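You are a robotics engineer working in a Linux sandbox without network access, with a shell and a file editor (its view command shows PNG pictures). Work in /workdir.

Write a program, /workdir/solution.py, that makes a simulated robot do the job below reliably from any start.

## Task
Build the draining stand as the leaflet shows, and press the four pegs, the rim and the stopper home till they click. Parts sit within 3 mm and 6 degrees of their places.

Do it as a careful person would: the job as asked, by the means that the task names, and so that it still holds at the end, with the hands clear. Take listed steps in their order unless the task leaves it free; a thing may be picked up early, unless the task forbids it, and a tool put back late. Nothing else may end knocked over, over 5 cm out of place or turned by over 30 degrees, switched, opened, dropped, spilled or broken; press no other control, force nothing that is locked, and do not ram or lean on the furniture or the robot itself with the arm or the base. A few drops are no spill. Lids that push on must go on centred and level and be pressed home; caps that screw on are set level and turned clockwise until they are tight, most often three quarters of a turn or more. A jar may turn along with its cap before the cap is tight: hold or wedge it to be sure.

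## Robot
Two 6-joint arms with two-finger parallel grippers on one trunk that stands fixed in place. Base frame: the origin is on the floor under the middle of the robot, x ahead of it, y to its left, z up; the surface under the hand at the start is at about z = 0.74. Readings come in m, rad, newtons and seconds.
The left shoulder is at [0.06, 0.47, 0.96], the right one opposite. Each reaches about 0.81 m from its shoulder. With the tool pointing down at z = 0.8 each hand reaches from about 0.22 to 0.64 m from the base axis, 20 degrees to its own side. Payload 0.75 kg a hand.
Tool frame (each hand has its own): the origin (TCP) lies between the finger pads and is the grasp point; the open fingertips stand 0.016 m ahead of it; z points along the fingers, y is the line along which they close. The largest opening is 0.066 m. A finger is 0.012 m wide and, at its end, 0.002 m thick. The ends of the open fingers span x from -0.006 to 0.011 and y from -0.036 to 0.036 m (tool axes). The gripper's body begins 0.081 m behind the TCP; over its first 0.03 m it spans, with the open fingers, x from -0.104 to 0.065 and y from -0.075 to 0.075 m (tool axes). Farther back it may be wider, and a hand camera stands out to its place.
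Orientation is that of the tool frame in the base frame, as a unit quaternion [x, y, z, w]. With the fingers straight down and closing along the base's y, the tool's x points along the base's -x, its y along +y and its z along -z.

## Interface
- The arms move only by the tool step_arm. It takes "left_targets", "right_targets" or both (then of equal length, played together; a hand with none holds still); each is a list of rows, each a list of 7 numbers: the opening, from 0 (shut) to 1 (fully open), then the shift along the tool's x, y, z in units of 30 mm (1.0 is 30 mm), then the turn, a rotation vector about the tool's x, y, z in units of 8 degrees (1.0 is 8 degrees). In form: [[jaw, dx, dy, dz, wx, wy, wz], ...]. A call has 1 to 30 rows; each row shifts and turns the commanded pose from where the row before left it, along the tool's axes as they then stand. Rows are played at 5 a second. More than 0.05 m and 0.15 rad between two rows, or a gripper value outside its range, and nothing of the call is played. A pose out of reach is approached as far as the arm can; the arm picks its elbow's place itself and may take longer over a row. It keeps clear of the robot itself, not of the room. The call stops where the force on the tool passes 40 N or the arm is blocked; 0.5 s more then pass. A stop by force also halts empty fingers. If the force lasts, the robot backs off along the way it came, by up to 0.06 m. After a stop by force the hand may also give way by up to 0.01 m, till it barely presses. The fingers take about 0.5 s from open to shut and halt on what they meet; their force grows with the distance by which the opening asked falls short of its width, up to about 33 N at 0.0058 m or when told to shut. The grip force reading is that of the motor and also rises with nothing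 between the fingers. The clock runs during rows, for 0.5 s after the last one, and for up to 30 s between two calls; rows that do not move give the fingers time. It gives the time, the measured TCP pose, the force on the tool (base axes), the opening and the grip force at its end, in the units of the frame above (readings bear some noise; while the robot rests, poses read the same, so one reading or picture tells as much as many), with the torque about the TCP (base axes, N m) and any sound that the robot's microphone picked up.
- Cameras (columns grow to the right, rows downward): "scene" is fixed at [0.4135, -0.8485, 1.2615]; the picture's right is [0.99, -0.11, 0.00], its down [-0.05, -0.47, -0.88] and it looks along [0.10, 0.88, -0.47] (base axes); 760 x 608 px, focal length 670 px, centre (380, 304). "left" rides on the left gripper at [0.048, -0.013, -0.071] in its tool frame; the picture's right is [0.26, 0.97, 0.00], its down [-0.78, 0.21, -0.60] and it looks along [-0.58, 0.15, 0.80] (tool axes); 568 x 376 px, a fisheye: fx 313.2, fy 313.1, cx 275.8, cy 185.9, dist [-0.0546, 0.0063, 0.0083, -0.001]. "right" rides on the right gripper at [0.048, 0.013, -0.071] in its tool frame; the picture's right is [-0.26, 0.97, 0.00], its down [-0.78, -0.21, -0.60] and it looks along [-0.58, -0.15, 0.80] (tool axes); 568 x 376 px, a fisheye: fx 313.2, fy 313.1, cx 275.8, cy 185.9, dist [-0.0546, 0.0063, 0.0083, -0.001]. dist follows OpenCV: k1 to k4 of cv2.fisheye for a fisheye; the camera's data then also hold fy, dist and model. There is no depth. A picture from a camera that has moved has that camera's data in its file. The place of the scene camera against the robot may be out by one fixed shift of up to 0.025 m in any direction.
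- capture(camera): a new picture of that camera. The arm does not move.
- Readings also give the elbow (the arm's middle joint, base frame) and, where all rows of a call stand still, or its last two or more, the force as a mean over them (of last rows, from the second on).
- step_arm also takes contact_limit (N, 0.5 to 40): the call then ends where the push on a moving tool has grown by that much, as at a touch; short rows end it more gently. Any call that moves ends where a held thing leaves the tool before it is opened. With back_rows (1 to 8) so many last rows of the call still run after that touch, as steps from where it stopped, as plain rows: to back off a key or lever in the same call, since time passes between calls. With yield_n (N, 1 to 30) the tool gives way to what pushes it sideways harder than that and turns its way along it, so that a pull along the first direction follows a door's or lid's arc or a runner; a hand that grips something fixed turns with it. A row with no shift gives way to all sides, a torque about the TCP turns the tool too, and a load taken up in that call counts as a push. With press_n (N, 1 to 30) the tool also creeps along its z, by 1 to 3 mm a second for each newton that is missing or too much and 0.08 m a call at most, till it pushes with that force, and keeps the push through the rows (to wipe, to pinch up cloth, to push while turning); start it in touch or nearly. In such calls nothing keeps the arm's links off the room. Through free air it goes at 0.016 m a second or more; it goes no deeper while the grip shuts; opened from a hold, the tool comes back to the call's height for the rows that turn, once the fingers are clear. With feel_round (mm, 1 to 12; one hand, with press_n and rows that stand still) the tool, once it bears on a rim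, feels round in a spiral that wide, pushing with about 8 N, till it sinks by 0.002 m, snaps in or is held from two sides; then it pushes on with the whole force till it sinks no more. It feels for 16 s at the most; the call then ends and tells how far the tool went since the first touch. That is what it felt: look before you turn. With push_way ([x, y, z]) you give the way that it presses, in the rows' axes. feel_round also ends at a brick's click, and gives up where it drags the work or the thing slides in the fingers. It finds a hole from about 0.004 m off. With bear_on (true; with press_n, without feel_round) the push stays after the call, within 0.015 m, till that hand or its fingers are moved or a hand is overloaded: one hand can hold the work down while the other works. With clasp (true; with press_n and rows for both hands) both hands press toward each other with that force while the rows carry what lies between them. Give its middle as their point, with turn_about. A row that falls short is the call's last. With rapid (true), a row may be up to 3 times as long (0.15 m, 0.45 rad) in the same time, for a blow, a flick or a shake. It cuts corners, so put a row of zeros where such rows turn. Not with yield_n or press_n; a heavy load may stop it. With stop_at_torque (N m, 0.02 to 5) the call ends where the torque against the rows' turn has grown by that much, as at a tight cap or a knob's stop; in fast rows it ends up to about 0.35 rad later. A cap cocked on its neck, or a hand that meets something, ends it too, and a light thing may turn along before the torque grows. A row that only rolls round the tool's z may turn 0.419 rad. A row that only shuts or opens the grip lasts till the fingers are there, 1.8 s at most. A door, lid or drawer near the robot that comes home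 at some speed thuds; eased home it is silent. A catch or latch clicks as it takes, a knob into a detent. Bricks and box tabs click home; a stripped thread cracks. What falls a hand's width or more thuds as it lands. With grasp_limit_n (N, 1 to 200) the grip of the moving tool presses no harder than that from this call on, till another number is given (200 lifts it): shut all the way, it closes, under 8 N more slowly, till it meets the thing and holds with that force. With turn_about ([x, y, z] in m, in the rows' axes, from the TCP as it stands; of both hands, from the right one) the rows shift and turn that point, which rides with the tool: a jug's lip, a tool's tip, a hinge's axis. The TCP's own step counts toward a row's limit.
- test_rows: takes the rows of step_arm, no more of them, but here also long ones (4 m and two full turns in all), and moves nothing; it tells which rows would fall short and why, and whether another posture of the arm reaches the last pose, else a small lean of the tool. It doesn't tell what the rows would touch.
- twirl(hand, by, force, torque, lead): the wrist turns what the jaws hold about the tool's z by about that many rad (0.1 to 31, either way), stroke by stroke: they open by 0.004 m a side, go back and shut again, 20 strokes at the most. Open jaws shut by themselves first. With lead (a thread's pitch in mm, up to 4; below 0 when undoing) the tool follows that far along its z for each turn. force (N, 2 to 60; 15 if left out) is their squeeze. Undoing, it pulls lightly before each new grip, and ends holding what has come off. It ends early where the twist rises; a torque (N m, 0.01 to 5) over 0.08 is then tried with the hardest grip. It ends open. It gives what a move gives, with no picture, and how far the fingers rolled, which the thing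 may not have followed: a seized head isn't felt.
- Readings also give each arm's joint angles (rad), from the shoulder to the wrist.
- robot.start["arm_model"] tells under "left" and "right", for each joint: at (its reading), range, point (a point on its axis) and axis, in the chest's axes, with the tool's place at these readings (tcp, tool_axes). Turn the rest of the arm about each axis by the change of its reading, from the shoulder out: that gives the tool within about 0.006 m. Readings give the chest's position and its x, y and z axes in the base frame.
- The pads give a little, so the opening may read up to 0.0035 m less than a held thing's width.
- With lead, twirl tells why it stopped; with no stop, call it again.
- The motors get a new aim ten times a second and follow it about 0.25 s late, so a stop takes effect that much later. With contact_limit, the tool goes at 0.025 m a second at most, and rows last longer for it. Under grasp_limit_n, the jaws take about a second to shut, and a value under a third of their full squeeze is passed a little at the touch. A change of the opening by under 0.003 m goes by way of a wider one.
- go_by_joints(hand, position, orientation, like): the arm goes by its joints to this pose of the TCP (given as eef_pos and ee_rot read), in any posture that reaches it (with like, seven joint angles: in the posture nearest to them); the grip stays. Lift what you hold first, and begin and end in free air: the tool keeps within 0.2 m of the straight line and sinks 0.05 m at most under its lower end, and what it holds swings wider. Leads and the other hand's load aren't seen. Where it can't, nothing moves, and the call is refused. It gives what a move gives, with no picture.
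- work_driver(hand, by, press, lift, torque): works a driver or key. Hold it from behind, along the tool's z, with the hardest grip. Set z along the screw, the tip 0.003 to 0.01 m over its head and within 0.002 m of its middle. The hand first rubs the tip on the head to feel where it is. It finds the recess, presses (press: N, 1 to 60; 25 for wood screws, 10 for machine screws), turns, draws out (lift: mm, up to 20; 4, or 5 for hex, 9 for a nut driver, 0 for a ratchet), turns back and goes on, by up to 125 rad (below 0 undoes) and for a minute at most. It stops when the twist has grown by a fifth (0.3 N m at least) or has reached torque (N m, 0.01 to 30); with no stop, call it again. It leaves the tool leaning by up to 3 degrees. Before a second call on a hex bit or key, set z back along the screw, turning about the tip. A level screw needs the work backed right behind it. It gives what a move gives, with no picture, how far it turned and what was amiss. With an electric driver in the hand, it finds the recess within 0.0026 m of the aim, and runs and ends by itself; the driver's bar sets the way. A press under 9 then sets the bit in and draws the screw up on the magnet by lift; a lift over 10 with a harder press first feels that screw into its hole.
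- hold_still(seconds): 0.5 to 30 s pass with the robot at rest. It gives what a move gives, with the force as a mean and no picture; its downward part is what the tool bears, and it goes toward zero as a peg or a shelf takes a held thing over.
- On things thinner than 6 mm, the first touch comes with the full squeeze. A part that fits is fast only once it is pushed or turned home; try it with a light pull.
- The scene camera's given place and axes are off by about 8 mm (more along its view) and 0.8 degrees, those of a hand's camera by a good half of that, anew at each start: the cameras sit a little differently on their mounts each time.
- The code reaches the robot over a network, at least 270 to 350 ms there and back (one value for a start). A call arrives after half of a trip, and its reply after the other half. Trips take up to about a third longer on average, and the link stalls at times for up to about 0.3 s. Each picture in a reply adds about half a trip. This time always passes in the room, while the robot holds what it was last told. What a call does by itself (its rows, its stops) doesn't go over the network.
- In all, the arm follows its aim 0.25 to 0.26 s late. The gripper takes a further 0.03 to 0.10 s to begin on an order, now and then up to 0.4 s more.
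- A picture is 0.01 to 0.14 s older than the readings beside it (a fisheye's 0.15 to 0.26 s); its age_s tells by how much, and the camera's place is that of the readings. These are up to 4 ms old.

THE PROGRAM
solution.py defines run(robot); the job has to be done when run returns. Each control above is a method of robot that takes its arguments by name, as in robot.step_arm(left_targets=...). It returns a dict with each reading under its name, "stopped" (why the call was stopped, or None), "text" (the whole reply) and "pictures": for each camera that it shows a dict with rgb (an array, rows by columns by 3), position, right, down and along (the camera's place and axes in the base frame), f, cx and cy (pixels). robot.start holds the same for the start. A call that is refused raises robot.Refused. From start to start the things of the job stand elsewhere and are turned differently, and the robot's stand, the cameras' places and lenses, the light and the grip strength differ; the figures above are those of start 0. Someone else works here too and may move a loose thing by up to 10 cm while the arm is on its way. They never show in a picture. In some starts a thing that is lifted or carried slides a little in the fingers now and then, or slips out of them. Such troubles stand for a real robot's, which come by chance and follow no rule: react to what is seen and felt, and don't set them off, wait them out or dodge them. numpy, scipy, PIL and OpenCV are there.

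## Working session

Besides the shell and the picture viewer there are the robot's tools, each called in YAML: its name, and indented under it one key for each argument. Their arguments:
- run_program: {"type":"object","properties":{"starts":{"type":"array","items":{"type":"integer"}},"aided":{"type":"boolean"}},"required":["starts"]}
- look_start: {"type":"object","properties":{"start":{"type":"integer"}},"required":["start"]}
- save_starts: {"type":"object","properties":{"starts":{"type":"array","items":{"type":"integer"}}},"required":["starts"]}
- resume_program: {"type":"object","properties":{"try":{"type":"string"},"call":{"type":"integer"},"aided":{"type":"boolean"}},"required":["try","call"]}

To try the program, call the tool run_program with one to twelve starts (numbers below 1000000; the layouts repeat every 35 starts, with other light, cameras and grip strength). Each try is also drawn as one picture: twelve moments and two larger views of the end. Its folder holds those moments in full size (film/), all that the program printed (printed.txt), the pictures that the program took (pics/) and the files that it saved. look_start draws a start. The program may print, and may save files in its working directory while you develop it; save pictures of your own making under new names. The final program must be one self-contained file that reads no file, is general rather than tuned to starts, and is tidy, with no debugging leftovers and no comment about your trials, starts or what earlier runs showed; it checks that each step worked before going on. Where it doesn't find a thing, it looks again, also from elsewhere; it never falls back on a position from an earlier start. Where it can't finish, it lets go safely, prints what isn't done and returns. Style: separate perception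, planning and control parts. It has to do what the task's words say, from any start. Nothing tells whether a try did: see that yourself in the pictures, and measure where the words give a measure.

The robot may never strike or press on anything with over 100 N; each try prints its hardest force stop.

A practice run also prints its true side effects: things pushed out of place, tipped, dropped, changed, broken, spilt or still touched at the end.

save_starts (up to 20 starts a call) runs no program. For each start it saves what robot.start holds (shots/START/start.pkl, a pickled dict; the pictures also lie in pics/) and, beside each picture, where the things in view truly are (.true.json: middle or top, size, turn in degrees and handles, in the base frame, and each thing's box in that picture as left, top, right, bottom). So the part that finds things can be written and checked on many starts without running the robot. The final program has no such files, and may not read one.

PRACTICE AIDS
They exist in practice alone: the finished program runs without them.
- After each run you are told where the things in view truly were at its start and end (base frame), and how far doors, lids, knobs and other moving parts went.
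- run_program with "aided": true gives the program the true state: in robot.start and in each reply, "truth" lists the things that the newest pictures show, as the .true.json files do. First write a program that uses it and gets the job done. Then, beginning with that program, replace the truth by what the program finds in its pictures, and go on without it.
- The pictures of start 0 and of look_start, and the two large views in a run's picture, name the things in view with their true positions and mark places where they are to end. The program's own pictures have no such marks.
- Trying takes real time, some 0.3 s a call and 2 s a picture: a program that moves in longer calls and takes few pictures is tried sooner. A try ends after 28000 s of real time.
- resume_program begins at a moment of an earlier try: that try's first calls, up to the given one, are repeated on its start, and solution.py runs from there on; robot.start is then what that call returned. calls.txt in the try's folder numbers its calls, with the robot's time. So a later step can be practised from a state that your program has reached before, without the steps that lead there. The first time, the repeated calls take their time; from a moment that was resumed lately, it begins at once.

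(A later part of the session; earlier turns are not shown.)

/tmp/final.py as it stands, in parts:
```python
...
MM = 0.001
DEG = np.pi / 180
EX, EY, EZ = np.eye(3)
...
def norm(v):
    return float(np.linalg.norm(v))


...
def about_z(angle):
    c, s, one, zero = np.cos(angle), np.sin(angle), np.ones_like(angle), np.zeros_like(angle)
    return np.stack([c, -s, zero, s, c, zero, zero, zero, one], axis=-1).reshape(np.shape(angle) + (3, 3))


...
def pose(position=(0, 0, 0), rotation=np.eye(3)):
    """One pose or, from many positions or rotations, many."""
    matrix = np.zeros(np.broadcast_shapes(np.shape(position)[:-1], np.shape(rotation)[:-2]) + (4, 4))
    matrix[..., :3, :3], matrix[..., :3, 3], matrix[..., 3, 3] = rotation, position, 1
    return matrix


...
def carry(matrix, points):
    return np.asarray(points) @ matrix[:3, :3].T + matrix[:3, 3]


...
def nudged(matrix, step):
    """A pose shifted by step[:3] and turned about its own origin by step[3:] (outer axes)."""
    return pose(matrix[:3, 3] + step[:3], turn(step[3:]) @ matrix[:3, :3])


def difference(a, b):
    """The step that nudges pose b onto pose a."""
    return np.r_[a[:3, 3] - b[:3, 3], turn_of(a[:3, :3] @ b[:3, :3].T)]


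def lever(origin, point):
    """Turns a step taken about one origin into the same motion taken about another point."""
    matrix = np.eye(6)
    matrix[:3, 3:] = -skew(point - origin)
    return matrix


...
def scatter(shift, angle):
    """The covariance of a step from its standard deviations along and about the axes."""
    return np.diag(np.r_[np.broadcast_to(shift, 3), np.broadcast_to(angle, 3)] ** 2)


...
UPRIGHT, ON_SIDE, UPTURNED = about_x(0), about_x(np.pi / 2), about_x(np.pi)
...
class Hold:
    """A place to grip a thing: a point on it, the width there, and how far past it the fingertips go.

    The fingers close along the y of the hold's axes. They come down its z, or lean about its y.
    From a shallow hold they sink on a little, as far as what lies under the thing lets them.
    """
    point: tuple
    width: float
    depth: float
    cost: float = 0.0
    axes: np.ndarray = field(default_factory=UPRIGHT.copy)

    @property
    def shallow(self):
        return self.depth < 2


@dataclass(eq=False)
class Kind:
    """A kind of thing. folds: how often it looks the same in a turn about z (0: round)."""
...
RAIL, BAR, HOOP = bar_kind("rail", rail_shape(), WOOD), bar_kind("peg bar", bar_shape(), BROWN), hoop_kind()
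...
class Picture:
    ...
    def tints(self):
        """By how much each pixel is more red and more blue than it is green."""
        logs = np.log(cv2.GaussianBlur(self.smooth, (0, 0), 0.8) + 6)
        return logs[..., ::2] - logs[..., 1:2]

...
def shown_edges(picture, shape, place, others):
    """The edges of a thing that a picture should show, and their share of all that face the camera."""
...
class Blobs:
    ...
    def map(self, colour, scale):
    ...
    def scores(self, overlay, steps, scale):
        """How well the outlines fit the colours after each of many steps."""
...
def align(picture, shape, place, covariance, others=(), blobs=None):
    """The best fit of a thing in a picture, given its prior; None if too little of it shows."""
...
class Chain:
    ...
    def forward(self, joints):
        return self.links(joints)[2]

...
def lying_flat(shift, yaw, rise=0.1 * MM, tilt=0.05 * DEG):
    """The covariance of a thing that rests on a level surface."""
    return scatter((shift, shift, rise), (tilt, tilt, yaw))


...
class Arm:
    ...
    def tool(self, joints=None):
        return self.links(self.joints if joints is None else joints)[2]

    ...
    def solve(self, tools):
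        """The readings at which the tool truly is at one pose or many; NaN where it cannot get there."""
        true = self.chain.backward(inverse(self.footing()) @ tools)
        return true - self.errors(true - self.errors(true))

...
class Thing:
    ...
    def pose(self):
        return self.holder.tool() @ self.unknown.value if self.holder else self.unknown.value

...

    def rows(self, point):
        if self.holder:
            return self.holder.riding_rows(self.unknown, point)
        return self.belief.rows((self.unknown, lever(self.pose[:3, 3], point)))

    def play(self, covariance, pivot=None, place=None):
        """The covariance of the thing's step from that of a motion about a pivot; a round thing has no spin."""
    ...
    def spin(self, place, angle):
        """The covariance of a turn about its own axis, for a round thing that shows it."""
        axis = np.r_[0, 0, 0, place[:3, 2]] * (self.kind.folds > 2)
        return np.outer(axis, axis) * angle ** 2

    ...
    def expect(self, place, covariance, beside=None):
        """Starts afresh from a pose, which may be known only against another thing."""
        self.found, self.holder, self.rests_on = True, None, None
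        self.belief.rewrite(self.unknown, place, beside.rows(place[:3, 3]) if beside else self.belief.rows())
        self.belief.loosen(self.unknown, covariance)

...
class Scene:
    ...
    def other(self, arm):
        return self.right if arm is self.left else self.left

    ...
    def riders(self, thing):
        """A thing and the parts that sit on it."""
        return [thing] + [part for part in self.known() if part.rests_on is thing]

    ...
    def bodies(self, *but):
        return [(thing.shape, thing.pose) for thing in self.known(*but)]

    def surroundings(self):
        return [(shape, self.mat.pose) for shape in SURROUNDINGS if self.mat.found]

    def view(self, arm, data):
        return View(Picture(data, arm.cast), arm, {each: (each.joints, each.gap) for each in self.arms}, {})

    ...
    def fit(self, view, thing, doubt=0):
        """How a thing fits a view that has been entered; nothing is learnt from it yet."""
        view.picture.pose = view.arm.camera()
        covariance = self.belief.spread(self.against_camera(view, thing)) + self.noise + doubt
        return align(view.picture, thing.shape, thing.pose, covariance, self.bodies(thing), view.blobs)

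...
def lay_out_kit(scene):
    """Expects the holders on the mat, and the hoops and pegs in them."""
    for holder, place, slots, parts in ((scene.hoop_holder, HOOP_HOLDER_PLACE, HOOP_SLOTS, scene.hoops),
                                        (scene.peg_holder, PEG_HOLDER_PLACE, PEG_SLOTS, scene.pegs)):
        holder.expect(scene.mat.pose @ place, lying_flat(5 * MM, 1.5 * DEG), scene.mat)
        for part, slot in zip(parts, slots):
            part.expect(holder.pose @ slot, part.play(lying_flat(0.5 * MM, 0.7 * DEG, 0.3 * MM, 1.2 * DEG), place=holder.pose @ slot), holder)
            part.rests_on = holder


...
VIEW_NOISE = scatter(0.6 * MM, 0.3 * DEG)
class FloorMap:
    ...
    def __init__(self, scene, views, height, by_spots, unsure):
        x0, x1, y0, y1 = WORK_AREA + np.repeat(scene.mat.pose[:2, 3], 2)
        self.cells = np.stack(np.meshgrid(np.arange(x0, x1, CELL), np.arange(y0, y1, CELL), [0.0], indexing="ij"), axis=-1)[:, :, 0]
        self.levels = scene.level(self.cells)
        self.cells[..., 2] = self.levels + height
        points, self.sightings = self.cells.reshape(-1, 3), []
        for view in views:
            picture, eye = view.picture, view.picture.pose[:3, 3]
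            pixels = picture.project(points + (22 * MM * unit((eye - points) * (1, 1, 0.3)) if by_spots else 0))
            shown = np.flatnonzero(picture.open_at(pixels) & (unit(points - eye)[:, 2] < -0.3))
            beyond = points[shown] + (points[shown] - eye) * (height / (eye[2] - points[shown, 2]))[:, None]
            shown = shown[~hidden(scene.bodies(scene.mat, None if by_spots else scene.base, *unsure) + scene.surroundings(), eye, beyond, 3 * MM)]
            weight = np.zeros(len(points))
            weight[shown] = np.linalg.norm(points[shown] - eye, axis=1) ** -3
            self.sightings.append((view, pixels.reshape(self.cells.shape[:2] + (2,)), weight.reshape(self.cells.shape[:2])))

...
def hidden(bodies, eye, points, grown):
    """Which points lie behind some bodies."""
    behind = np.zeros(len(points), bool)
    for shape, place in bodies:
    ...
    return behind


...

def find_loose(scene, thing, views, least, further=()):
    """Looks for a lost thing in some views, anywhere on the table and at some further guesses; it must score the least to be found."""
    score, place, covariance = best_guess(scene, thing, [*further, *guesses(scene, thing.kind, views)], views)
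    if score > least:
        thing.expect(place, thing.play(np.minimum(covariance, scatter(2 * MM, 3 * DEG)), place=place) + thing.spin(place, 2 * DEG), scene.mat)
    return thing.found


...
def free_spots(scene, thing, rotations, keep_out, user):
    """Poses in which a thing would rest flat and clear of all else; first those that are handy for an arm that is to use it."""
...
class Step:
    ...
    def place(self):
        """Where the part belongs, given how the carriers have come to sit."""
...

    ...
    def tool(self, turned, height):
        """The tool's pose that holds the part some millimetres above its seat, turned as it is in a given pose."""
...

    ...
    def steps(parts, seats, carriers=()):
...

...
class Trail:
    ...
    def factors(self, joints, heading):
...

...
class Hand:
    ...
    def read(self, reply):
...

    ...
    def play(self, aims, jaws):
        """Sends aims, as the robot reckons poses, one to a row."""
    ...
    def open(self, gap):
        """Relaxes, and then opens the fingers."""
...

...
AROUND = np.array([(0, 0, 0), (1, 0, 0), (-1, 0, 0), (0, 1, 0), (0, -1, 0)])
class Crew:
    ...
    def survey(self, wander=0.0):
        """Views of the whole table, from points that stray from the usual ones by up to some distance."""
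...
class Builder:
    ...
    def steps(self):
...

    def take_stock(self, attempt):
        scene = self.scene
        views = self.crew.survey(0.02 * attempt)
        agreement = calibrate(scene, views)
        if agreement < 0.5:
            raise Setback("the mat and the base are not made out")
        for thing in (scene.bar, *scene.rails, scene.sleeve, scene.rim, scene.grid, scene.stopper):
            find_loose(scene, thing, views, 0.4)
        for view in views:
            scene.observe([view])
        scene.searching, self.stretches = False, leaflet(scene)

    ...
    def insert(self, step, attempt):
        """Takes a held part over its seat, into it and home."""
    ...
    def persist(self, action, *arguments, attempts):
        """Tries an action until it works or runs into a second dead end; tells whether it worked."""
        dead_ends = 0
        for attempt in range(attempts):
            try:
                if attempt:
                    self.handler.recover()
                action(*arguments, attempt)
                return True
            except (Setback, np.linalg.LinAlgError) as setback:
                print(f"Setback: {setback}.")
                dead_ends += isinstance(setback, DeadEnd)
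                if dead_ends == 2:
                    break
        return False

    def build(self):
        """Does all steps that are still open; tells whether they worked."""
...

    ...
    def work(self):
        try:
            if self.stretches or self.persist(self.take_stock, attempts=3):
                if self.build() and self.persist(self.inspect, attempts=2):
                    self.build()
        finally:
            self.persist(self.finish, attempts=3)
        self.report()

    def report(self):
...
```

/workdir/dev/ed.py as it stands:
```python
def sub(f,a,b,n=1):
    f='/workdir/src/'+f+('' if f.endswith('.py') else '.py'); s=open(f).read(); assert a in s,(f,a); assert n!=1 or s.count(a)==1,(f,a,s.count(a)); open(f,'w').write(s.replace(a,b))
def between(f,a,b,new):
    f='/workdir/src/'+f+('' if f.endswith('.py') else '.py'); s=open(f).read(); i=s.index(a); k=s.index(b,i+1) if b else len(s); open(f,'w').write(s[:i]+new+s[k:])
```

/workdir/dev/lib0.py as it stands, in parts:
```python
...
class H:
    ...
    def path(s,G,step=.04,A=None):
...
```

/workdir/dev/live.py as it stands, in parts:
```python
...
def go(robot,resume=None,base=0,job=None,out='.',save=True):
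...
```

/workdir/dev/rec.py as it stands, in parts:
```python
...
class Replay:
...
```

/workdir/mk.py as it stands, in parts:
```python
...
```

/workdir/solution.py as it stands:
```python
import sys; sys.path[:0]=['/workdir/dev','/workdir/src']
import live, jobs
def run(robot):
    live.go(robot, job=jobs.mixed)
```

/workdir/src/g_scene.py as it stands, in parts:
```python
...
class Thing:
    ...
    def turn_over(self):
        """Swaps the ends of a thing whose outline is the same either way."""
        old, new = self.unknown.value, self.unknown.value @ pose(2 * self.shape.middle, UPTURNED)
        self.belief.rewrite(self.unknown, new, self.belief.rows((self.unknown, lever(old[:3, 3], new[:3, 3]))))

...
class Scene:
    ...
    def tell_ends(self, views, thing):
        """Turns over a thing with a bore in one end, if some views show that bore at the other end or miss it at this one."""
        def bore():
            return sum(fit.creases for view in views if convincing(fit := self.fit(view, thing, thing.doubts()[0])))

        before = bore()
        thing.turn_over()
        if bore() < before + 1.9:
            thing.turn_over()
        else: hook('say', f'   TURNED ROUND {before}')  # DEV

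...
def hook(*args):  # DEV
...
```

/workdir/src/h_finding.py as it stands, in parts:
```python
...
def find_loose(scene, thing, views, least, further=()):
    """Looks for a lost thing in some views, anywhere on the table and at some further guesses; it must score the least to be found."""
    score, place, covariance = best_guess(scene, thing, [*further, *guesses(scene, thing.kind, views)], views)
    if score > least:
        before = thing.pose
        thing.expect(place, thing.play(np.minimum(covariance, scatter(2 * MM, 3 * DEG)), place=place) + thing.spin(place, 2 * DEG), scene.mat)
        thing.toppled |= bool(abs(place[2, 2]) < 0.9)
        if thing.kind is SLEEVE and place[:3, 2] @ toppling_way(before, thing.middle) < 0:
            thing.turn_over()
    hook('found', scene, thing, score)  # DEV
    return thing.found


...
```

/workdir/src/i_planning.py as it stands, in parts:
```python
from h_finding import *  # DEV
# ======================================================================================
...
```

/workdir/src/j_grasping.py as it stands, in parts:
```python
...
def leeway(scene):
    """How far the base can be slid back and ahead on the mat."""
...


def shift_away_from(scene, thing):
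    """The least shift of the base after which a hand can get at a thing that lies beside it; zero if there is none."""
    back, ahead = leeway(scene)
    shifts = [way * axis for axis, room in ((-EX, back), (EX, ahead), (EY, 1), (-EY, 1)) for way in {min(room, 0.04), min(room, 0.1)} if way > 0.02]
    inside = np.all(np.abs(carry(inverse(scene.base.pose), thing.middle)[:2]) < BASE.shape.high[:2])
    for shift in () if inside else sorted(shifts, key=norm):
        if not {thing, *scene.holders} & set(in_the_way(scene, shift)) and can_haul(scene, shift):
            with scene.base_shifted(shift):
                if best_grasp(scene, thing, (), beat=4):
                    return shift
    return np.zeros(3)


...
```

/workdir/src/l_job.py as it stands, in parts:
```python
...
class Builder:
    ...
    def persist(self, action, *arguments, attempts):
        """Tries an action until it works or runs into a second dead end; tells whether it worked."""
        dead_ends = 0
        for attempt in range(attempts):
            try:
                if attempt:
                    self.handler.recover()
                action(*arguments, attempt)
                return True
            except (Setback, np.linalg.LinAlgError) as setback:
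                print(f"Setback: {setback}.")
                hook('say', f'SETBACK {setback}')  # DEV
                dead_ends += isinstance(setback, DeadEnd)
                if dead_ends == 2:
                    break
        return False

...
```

```bash
cd /workdir/dev; cat > e1.py <<'E'
from ed import *
sub('h_finding','''def find_loose(scene,''','''def wrong_way_round(scene, thing, views):
    """Whether some views speak for a fallen thing being turned over: by the peg bar's holes, or by how the sleeve has toppled."""
    def holes(place):
        fits = [align(view.picture, thing.shape, place, VIEW_NOISE, scene.bodies(thing), view.blobs) for view in views]
        return sum(fit.creases for fit in fits if fit)

    return holes(thing.pose @ thing.shape.turned_over) > holes(thing.pose)


def find_loose(scene,''')
between('h_finding','def wrong_way_round(','def find_loose(','''def holes_shown(scene, thing, place, views):
    """Above zero where some views bear out the holes of a thing at a pose, below where they miss them."""
    fits = [align(view.picture, thing.shape, place, VIEW_NOISE, scene.bodies(thing), view.blobs) for view in views]
    return sum(fit.creases for fit in fits if fit)


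''')
sub('h_finding','''            thing.turn_over()
    hook('found\'''','''            thing.turn_over()
        if thing.kind is BAR and abs(place[2, 2]) < 0.9 \\
                and holes_shown(scene, thing, place @ thing.ends_swapped, views) > holes_shown(scene, thing, place, views):
            thing.turn_over()
    hook('found\'''')
sub('g_scene','''    def rows(self, point):
        if self.holder:''','''    @property
    def ends_swapped(self):
        """The motion, in its own frame, that makes its top its foot."""
        return pose(2 * self.shape.middle, UPTURNED)

    def rows(self, point):
        if self.holder:''')
sub('g_scene','self.unknown.value @ pose(2 * self.shape.middle, UPTURNED)','self.unknown.value @ self.ends_swapped')
sub('l_job','''            if self.stretches or self.persist(self.take_stock, attempts=3):
                if self.build() and self.persist(self.inspect, attempts=2):
                    self.build()
        finally:
            self.persist(self.finish, attempts=3)
        self.report()
''','''            if self.persist(self.take_stock, attempts=3) and self.build() and self.persist(self.inspect, attempts=2):
                self.build()
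        finally:
            self.persist(self.finish, attempts=3)
            self.report()
''')
sub('l_job','''        scene = self.scene
        views = self.crew.survey(0.02 * attempt)''','''        if self.stretches: return  # DEV
        scene = self.scene
        views = self.crew.survey(0.02 * attempt)''')
sub('l_job','except (Setback, np.linalg.LinAlgError) as setback:','except (Setback, ValueError) as setback:')
sub('l_job','''                hook('say', f'SETBACK {setback}')  # DEV
''','''                hook('say', f'SETBACK {setback}' + ('' if isinstance(setback, Setback) else __import__('traceback').format_exc()))  # DEV
''')
E
python e1.py; cd ..; python mk.py final /tmp/final.py; python -m pyflakes /tmp/final.py 2>&1 | head; python - <<'E'
import ast,re,collections
s=open('/tmp/final.py').read(); t=ast.parse(s)
names=collections.Counter(re.findall(r'[A-Za-z_][A-Za-z_0-9]*',s))
for n in ast.walk(t):
    if isinstance(n,(ast.FunctionDef,ast.ClassDef)) and names[n.name]<2: print('unused',n.name)
    if isinstance(n,ast.Name) and isinstance(n.ctx,ast.Store) and names[n.id]<2: print('unused var',n.id)
print(max(map(len,s.splitlines())), len(s.splitlines()), sum(len(l)>140 for l in s.splitlines()))
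E
ls /tmp/S_* | head -3; cat dev/par.sh
```

```text
python3.13: No module named pyflakes
unused __getitem__
unused __len__
170 3403 16
/tmp/S_009_start0.pkl
/tmp/S_009_start15.pkl
/tmp/S_009_start17.pkl
# par.sh script args...: runs a script on two halves of the arguments
s=$1; shift; export OMP_NUM_THREADS=1 OPENBLAS_NUM_THREADS=1
A=$(printf '%s\n' "$@" | awk 'NR%2==0'); B=$(printf '%s\n' "$@" | awk 'NR%2==1')
python $s $A > /tmp/a.txt 2>&1 & python $s $B > /tmp/b.txt 2>&1; wait; cat /tmp/a.txt /tmp/b.txt | cut -c1-${W:-250}
```

```bash
cd /workdir/dev; ls /tmp/S_* | wc -l; time sh par.sh t7.py 009_start0 009_start15 009_start17 $(ls /tmp/S_* | tail -3 | sed 's/.tmp.S_//; s/.pkl//'); awk 'length>150{print FILENAME": "FNR": "length}' ../src/*.py
```

```text
16
start15 11s <peg b l0.1 to 490,562> [-99,0 l0.4] rai l0.3 rai l0.1 hoo l0.3 hoo l0.2 hoo l0.1 hoo l0.0 hoo l0.0 hoo l0.0 gri r1.4 sle r0.9 rim r0.8 <stopp r0.1 to 475,-218> sto r1.1 [-0,-130 r1.0] peg l0.1 peg r0.9 peg r0.7 peg r0.5 peg r0.4
start77 14s <peg b l0.3 to 493,461> <rail l0.6 to 391,287> [-99,0 l1.1] rai l1.5 rai l0.4 hoo l1.5 hoo l1.1 hoo l0.6 hoo l0.4 hoo l0.2 hoo l0.1 gri r0.6 sle r0.2 rim r0.2 <stopp r1.4 to 485,-279> sto r1.1 peg l0.1 peg r0.9 peg r0.5 peg r0.2 peg r0.2
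start99 12s <peg b l0.1 to 449,260> <stopp r0.0 to 344,-189> [-115,0 r0.8] rai l0.8 <rail l1.7 to 349,261> rai l0.4 hoo l1.8 hoo l1.4 hoo l0.9 hoo l0.7 hoo l0.3 hoo l0.1 <stopp r0.0 to 418,-314> [-0,-130 l1.9] gri r0.4 sle r0.1 rim r0.0 sto r0.3 <peg
start0 2s [-49,0 l0.4] rai l0.9 rai l0.2 hoo l0.9 hoo l0.5 hoo l0.3 hoo l0.2 hoo l0.1 hoo l0.1 gri r1.1 sle r1.2 rim r0.4 sto r0.0 peg l0.1 peg r1.6 peg r1.0 peg r0.5 peg r0.3
start17 7s <peg b l0.2 to 432,451> [-98,0 l0.7] rai l0.5 rai l0.1 hoo l1.0 hoo l0.8 hoo l0.3 hoo l0.2 hoo l0.1 hoo l0.0 gri r2.7 sle r0.1 rim r0.0 sto r0.0 peg l0.1 peg r0.5 peg r0.2 peg r0.1 peg r0.0
start78 4s <peg b l0.1 to 442,460> [-99,0 l0.7] rai l0.5 rai l0.2 hoo l0.9 hoo l0.5 hoo l0.3 hoo l0.2 hoo l0.1 hoo l0.0 gri r0.7 sle r0.2 rim r0.0 sto r0.0 peg l0.1 peg r0.6 peg r0.3 peg r0.1 peg r0.0
../src/g_scene.py: 438: 200
../src/h_finding.py: 72: 155
../src/h_finding.py: 166: 170
../src/l_job.py: 133: 191
../src/l_job.py: 186: 153
real	0m37.688s
user	0m50.349s
sys	0m0.393s
```

```bash
cd /workdir; grep -n '.\{141,\}' src/*.py | grep -v '# DEV' | cut -c1-230
```

```text
src/h_finding.py:35:        place = nudged(place, np.linalg.solve(information + stiffness, 0.3 * slope.T @ (blue - now) - stiffness @ difference(place, mat.pose)))
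src/h_finding.py:58:            part.expect(holder.pose @ slot, part.play(lying_flat(0.5 * MM, 0.7 * DEG, 0.3 * MM, 1.2 * DEG), place=holder.pose @ slot), holder)
src/h_finding.py:64:    tints = [view.picture.tints()[(arm.lens.blocked == 0) & (view.picture.smooth.min(axis=2) > 40) & (view.picture.smooth.max(axis=2) < 240)]
src/h_finding.py:72:CALIBRATION = ((1.0, scatter(3 * MM, 0.6 * DEG), 1), (0.3, scatter(1 * MM, 0.25 * DEG), -1), (0.1, scatter(0.3 * MM, 0.1 * DEG), 1), (0.05, FIT_NOISE, -1))
src/h_finding.py:120:            shown = shown[~hidden(scene.bodies(scene.mat, None if by_spots else scene.base, *unsure) + scene.surroundings(), eye, beyond, 3 * MM)]
src/h_finding.py:166:            scores[:, near | (cv2.warpAffine(prints[order[0]], np.array([[1., 0, k - len(prints[0]) // 2], [0, 1, i - len(prints[0]) // 2]]), near.shape[::-1]) > 0)] = -1
src/h_finding.py:298:        return shown_edges(view.picture, thing.shape, place, scene.bodies(*scene.riders(thing)))[1] / norm(view.picture.pose[:3, 3] - place[:3, 3])
src/h_finding.py:330:        thing.expect(place, thing.play(np.minimum(covariance, scatter(2 * MM, 3 * DEG)), place=place) + thing.spin(place, 2 * DEG), scene.mat)
src/i_planning.py:147:    points = thing.middle + shares * (carry(arm.tool(goal), middle) - thing.middle) + random.normal((0, 0, 0.015), (0.06, 0.05, 0.02), (count, 3))
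src/j_grasping.py:249:    shifts = [way * axis for axis, room in ((-EX, back), (EX, ahead), (EY, 1), (-EY, 1)) for way in {min(room, 0.04), min(room, 0.1)} if way > 0.02]
src/j_grasping.py:315:    """The cost, a grasp and a free spot for putting a thing aside; if it is to go straight on to its seat, the cost is that of both moves."""
src/j_grasping.py:320:        for tried, place in enumerate(itertools.islice(free_spots(scene, thing, about_z(np.array(yaws)) @ way, keep_out, users), 0, 750, 5)):
src/k_control.py:59:        rows = np.hstack([*map(np.diag, self.factors(joints, heading)), to_joints @ lever(np.zeros(3), chain.forward(joints)[:3, 3])])[moved]
src/l_job.py:202:        thing.expect(landed, thing.play(lying_flat(2 * MM, 3 * DEG, 0.3 * MM, 0.3 * DEG), place=landed) + thing.spin(landed, 3 * DEG), scene.mat)
src/l_job.py:266:            ring = np.vstack([AROUND * 9 * MM + np.abs(AROUND).sum(axis=1, keepdims=True) * 6 * MM * EZ, AROUND[1:] * 6 * MM + 25 * MM * EZ])
src/l_job.py:451:        rivals = [other for other in self.steps() if other is not step and other.part.kind is step.part.kind and other.part.found and not other.done]
```

```bash
cd /workdir/dev; cat > e1.py <<'E'
from ed import *
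sub('h_finding','''        place = nudged(place, np.linalg.solve(information + stiffness, 0.3 * slope.T @ (blue - now) - stiffness @ difference(place, mat.pose)))
''','''        pull = 0.3 * slope.T @ (blue - now) - stiffness @ difference(place, mat.pose)
        place = nudged(place, np.linalg.solve(information + stiffness, pull))
''')
sub('h_finding','''        for part, slot in zip(parts, slots):
            part.expect(holder.pose @ slot, part.play(lying_flat(0.5 * MM, 0.7 * DEG, 0.3 * MM, 1.2 * DEG), place=holder.pose @ slot), holder)
''','''        for part, slot in zip(parts, holder.pose @ np.array(slots)):
            part.expect(slot, part.play(lying_flat(0.5 * MM, 0.7 * DEG, 0.3 * MM, 1.2 * DEG), place=slot), holder)
''')
sub('h_finding','''    tints = [view.picture.tints()[(arm.lens.blocked == 0) & (view.picture.smooth.min(axis=2) > 40) & (view.picture.smooth.max(axis=2) < 240)]
             for view in views]
''','''    tints = [picture.tints()[(arm.lens.blocked == 0) & (picture.smooth.min(axis=2) > 40) & (picture.smooth.max(axis=2) < 240)]
             for picture in (view.picture for view in views)]
''')
sub('h_finding','''0.25 * DEG), -1), (0.1,''','''0.25 * DEG), -1),
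               (0.1,''')
sub('h_finding','''            shown = shown[~hidden(scene.bodies(scene.mat, None if by_spots else scene.base, *unsure) + scene.surroundings(), eye, beyond, 3 * MM)]
''','''            shown = shown[~hidden(screens, eye, beyond, 3 * MM)]
''')
sub('h_finding','''        points, self.sightings = self.cells.reshape(-1, 3), []
''','''        points, self.sightings = self.cells.reshape(-1, 3), []
        screens = scene.bodies(scene.mat, None if by_spots else scene.base, *unsure) + scene.surroundings()
''')
sub('h_finding','''            scores[:, near | (cv2.warpAffine(prints[order[0]], np.array([[1., 0, k - len(prints[0]) // 2], [0, 1, i - len(prints[0]) // 2]]), near.shape[::-1]) > 0)] = -1
''','''            onto_cell = np.c_[np.eye(2), np.array([k, i]) - len(prints[0]) // 2]
            scores[:, near | (cv2.warpAffine(prints[order[0]], onto_cell, near.shape[::-1]) > 0)] = -1
''')
sub('h_finding','''        return shown_edges(view.picture, thing.shape, place, scene.bodies(*scene.riders(thing)))[1] / norm(view.picture.pose[:3, 3] - place[:3, 3])
''','''        share = shown_edges(view.picture, thing.shape, place, scene.bodies(*scene.riders(thing)))[1]
        return share / norm(view.picture.pose[:3, 3] - place[:3, 3])
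''')
sub('h_finding','''        before = thing.pose
        thing.expect(place, thing.play(np.minimum(covariance, scatter(2 * MM, 3 * DEG)), place=place) + thing.spin(place, 2 * DEG), scene.mat)
''','''        before, covariance = thing.pose, np.minimum(covariance, scatter(2 * MM, 3 * DEG))
        thing.expect(place, thing.play(covariance, place=place) + thing.spin(place, 2 * DEG), scene.mat)
''')
sub('i_planning','''    points = thing.middle + shares * (carry(arm.tool(goal), middle) - thing.middle) + random.normal((0, 0, 0.015), (0.06, 0.05, 0.02), (count, 3))
''','''    points = thing.middle + shares * (carry(arm.tool(goal), middle) - thing.middle)
    points += random.normal((0, 0, 0.015), (0.06, 0.05, 0.02), (count, 3))
''')
sub('j_grasping','''    back, ahead = leeway(scene)
    shifts = [way * axis for axis, room in ((-EX, back), (EX, ahead), (EY, 1), (-EY, 1)) for way in {min(room, 0.04), min(room, 0.1)} if way > 0.02]
''','''    shifts = [way * axis for axis, room in zip((-EX, EX, EY, -EY), (*leeway(scene), np.inf, np.inf))
              for way in {min(room, 0.04), min(room, 0.1)} if way > 0.02]
''')
sub('j_grasping','''a thing aside; if it is to go straight on to its seat, the cost is that of both moves.''','''a thing aside; going straight on to its seat, it costs both moves.''')
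sub('j_grasping','''        for tried, place in enumerate(itertools.islice(free_spots(scene, thing, about_z(np.array(yaws)) @ way, keep_out, users), 0, 750, 5)):
''','''        spots = free_spots(scene, thing, about_z(np.array(yaws)) @ way, keep_out, users)
        for tried, place in enumerate(itertools.islice(spots, 0, 750, 5)):
''')
sub('k_control','''        rows = np.hstack([*map(np.diag, self.factors(joints, heading)), to_joints @ lever(np.zeros(3), chain.forward(joints)[:3, 3])])[moved]
''','''        by_aim = to_joints @ lever(np.zeros(3), chain.forward(joints)[:3, 3])
        rows = np.hstack([*map(np.diag, self.factors(joints, heading)), by_aim])[moved]
''')
sub('l_job','''        thing.expect(landed, thing.play(lying_flat(2 * MM, 3 * DEG, 0.3 * MM, 0.3 * DEG), place=landed) + thing.spin(landed, 3 * DEG), scene.mat)
''','''        doubt = thing.play(lying_flat(2 * MM, 3 * DEG, 0.3 * MM, 0.3 * DEG), place=landed) + thing.spin(landed, 3 * DEG)
        thing.expect(landed, doubt, scene.mat)
''')
sub('l_job','''            ring = np.vstack([AROUND * 9 * MM + np.abs(AROUND).sum(axis=1, keepdims=True) * 6 * MM * EZ, AROUND[1:] * 6 * MM + 25 * MM * EZ])
''','''            ring = np.vstack([np.zeros(3), 9 * AROUND[1:] + 6 * EZ, 6 * AROUND[1:] + 25 * EZ]) * MM
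''')
sub('l_job','''        rivals = [other for other in self.steps() if other is not step and other.part.kind is step.part.kind and other.part.found and not other.done]
''','''        rivals = [other for other in self.steps()
                  if other is not step and other.part.kind is step.part.kind and other.part.found and not other.done]
''')
E
python e1.py; cd ..; python mk.py final /tmp/final.py; python -c "import sys; sys.path.insert(0,'/tmp'); import final"; cat dev/t17.py | head -20; cd dev; python - <<'E'
from live import *
R=rec.Replay('/workdir/runs/023_start141/log.pkl',40); out='/tmp/rpx'; os.makedirs(out,exist_ok=True)
go(R,out=out,save=False); print(open(out+'/say.txt').read()[:1500]); print(open('/workdir/runs/023_start141/say.txt').read()[:900])
E
```

```text
from cp import *
B=load_cp('024_start184',289); S=B.scene; rim=S.rim; step=[s for s in B.steps() if s.part is rim][0]
t0=time.time(); c,g,p=plan_staging(S,rim,step.release_place,straight_on=True); print(c,time.time()-t0)
if g: print(g.hold.point,g.cost,p[:3,3],angle_between(p[:3,2],EZ)/DEG, angle_between((rim.pose@g.tool)[:3,2],-EZ)/DEG, angle_between((p@g.tool)[:3,2],-EZ)/DEG)
B=load_cp('024_start176',348); S=B.scene; t=S.bar; step=[s for s in B.steps() if s.part is t][0]
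print(t.pose, t.middle)
t0=time.time(); print(best_grasp(S,t,()), any_grasp(S,t), time.time()-t0)
34 stock 0.81 cast [ 0.02 -0.06] [ 0.03 -0.05]
34    found peg bar 0.78 [371.16  12.79 762.23] T0
34    found rail 0.92 [578.32 464.16 748.8 ] T0
34    found rail 0.85 [372.95 371.52 760.99] T0
34    found sleeve 0.88 [ 565.85 -417.36  781.94] T0
34    found rim 0.79 [ 488.03 -213.33  759.58] T0
34    found grid 0.83 [ 484.26 -447.48  743.57] T0
34    found stopper 0.85 [ 416.19 -164.04  762.04] T0
34 == checkpoint rail real 34 cpu 34
34 base shift [-99.01   0.     0.  ]
34  aside peg bar to [438.93 286.7  752.  ] yaw 90
34  grip peg bar left cost 0.1 (0, 0, np.float64(11.0)) lean 0 gap 45
38    settle [ 0.52 -0.21  0.01]
39    gripped 27.5 of 28.0
40    set down at [364.9  111.41 762.  ] drop 0 unrest 0
40 == checkpoint  real 36 cpu 36

34 stock 0.81 cast [ 0.02 -0.06] [ 0.03 -0.05]
34    found peg bar 0.78 [371.16  12.79 762.23] T0
34    found rail 0.92 [578.32 464.16 748.8 ] T0
34    found rail 0.85 [372.95 371.52 760.99] T0
34    found sleeve 0.88 [ 565.85 -417.36  781.94] T0
34    found rim 0.79 [ 488.03 -213.33  759.58] T0
34    found grid 0.83 [ 484.26 -447.48  743.57] T0
34    found stopper 0.85 [ 416.19 -164.04  762.04] T0
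34 == checkpoint rail real 246 cpu 41
34 base shift [-99.01   0.     0.  ]
34  aside peg bar to [438.93 286.7  752.  ] yaw 90
34  grip peg bar left cost 0.1 (0, 0, np.float64(11.0)) lean 0 gap 45
38    settle [ 0.52 -0.21  0.01]
39    gripped 27.5 of 28.0
41    held 0.52 gap 27.5
41    set down at [438.93 286.7  762.  ] drop 0 unrest 0
48  grip base left cost 0.7 (0, -97.5, 12.5) lean 10 gap 21
52    settle [-0.55  0.56  0.76]
53    gripped 4.0 of 4
58    hauled [431.76  17.86 752.15] -88.8
58
```

```bash
cd /workdir; rm -rf old/src_025; cp -r src old/src_025; python mk.py; cat solution.py; df -h /workdir | tail -1
```

```text
import sys; sys.path[:0]=['/workdir/dev','/workdir/src']
import live
def run(robot):
    live.go(robot)
/dev/vda        252G   28G   54G  34% /
```

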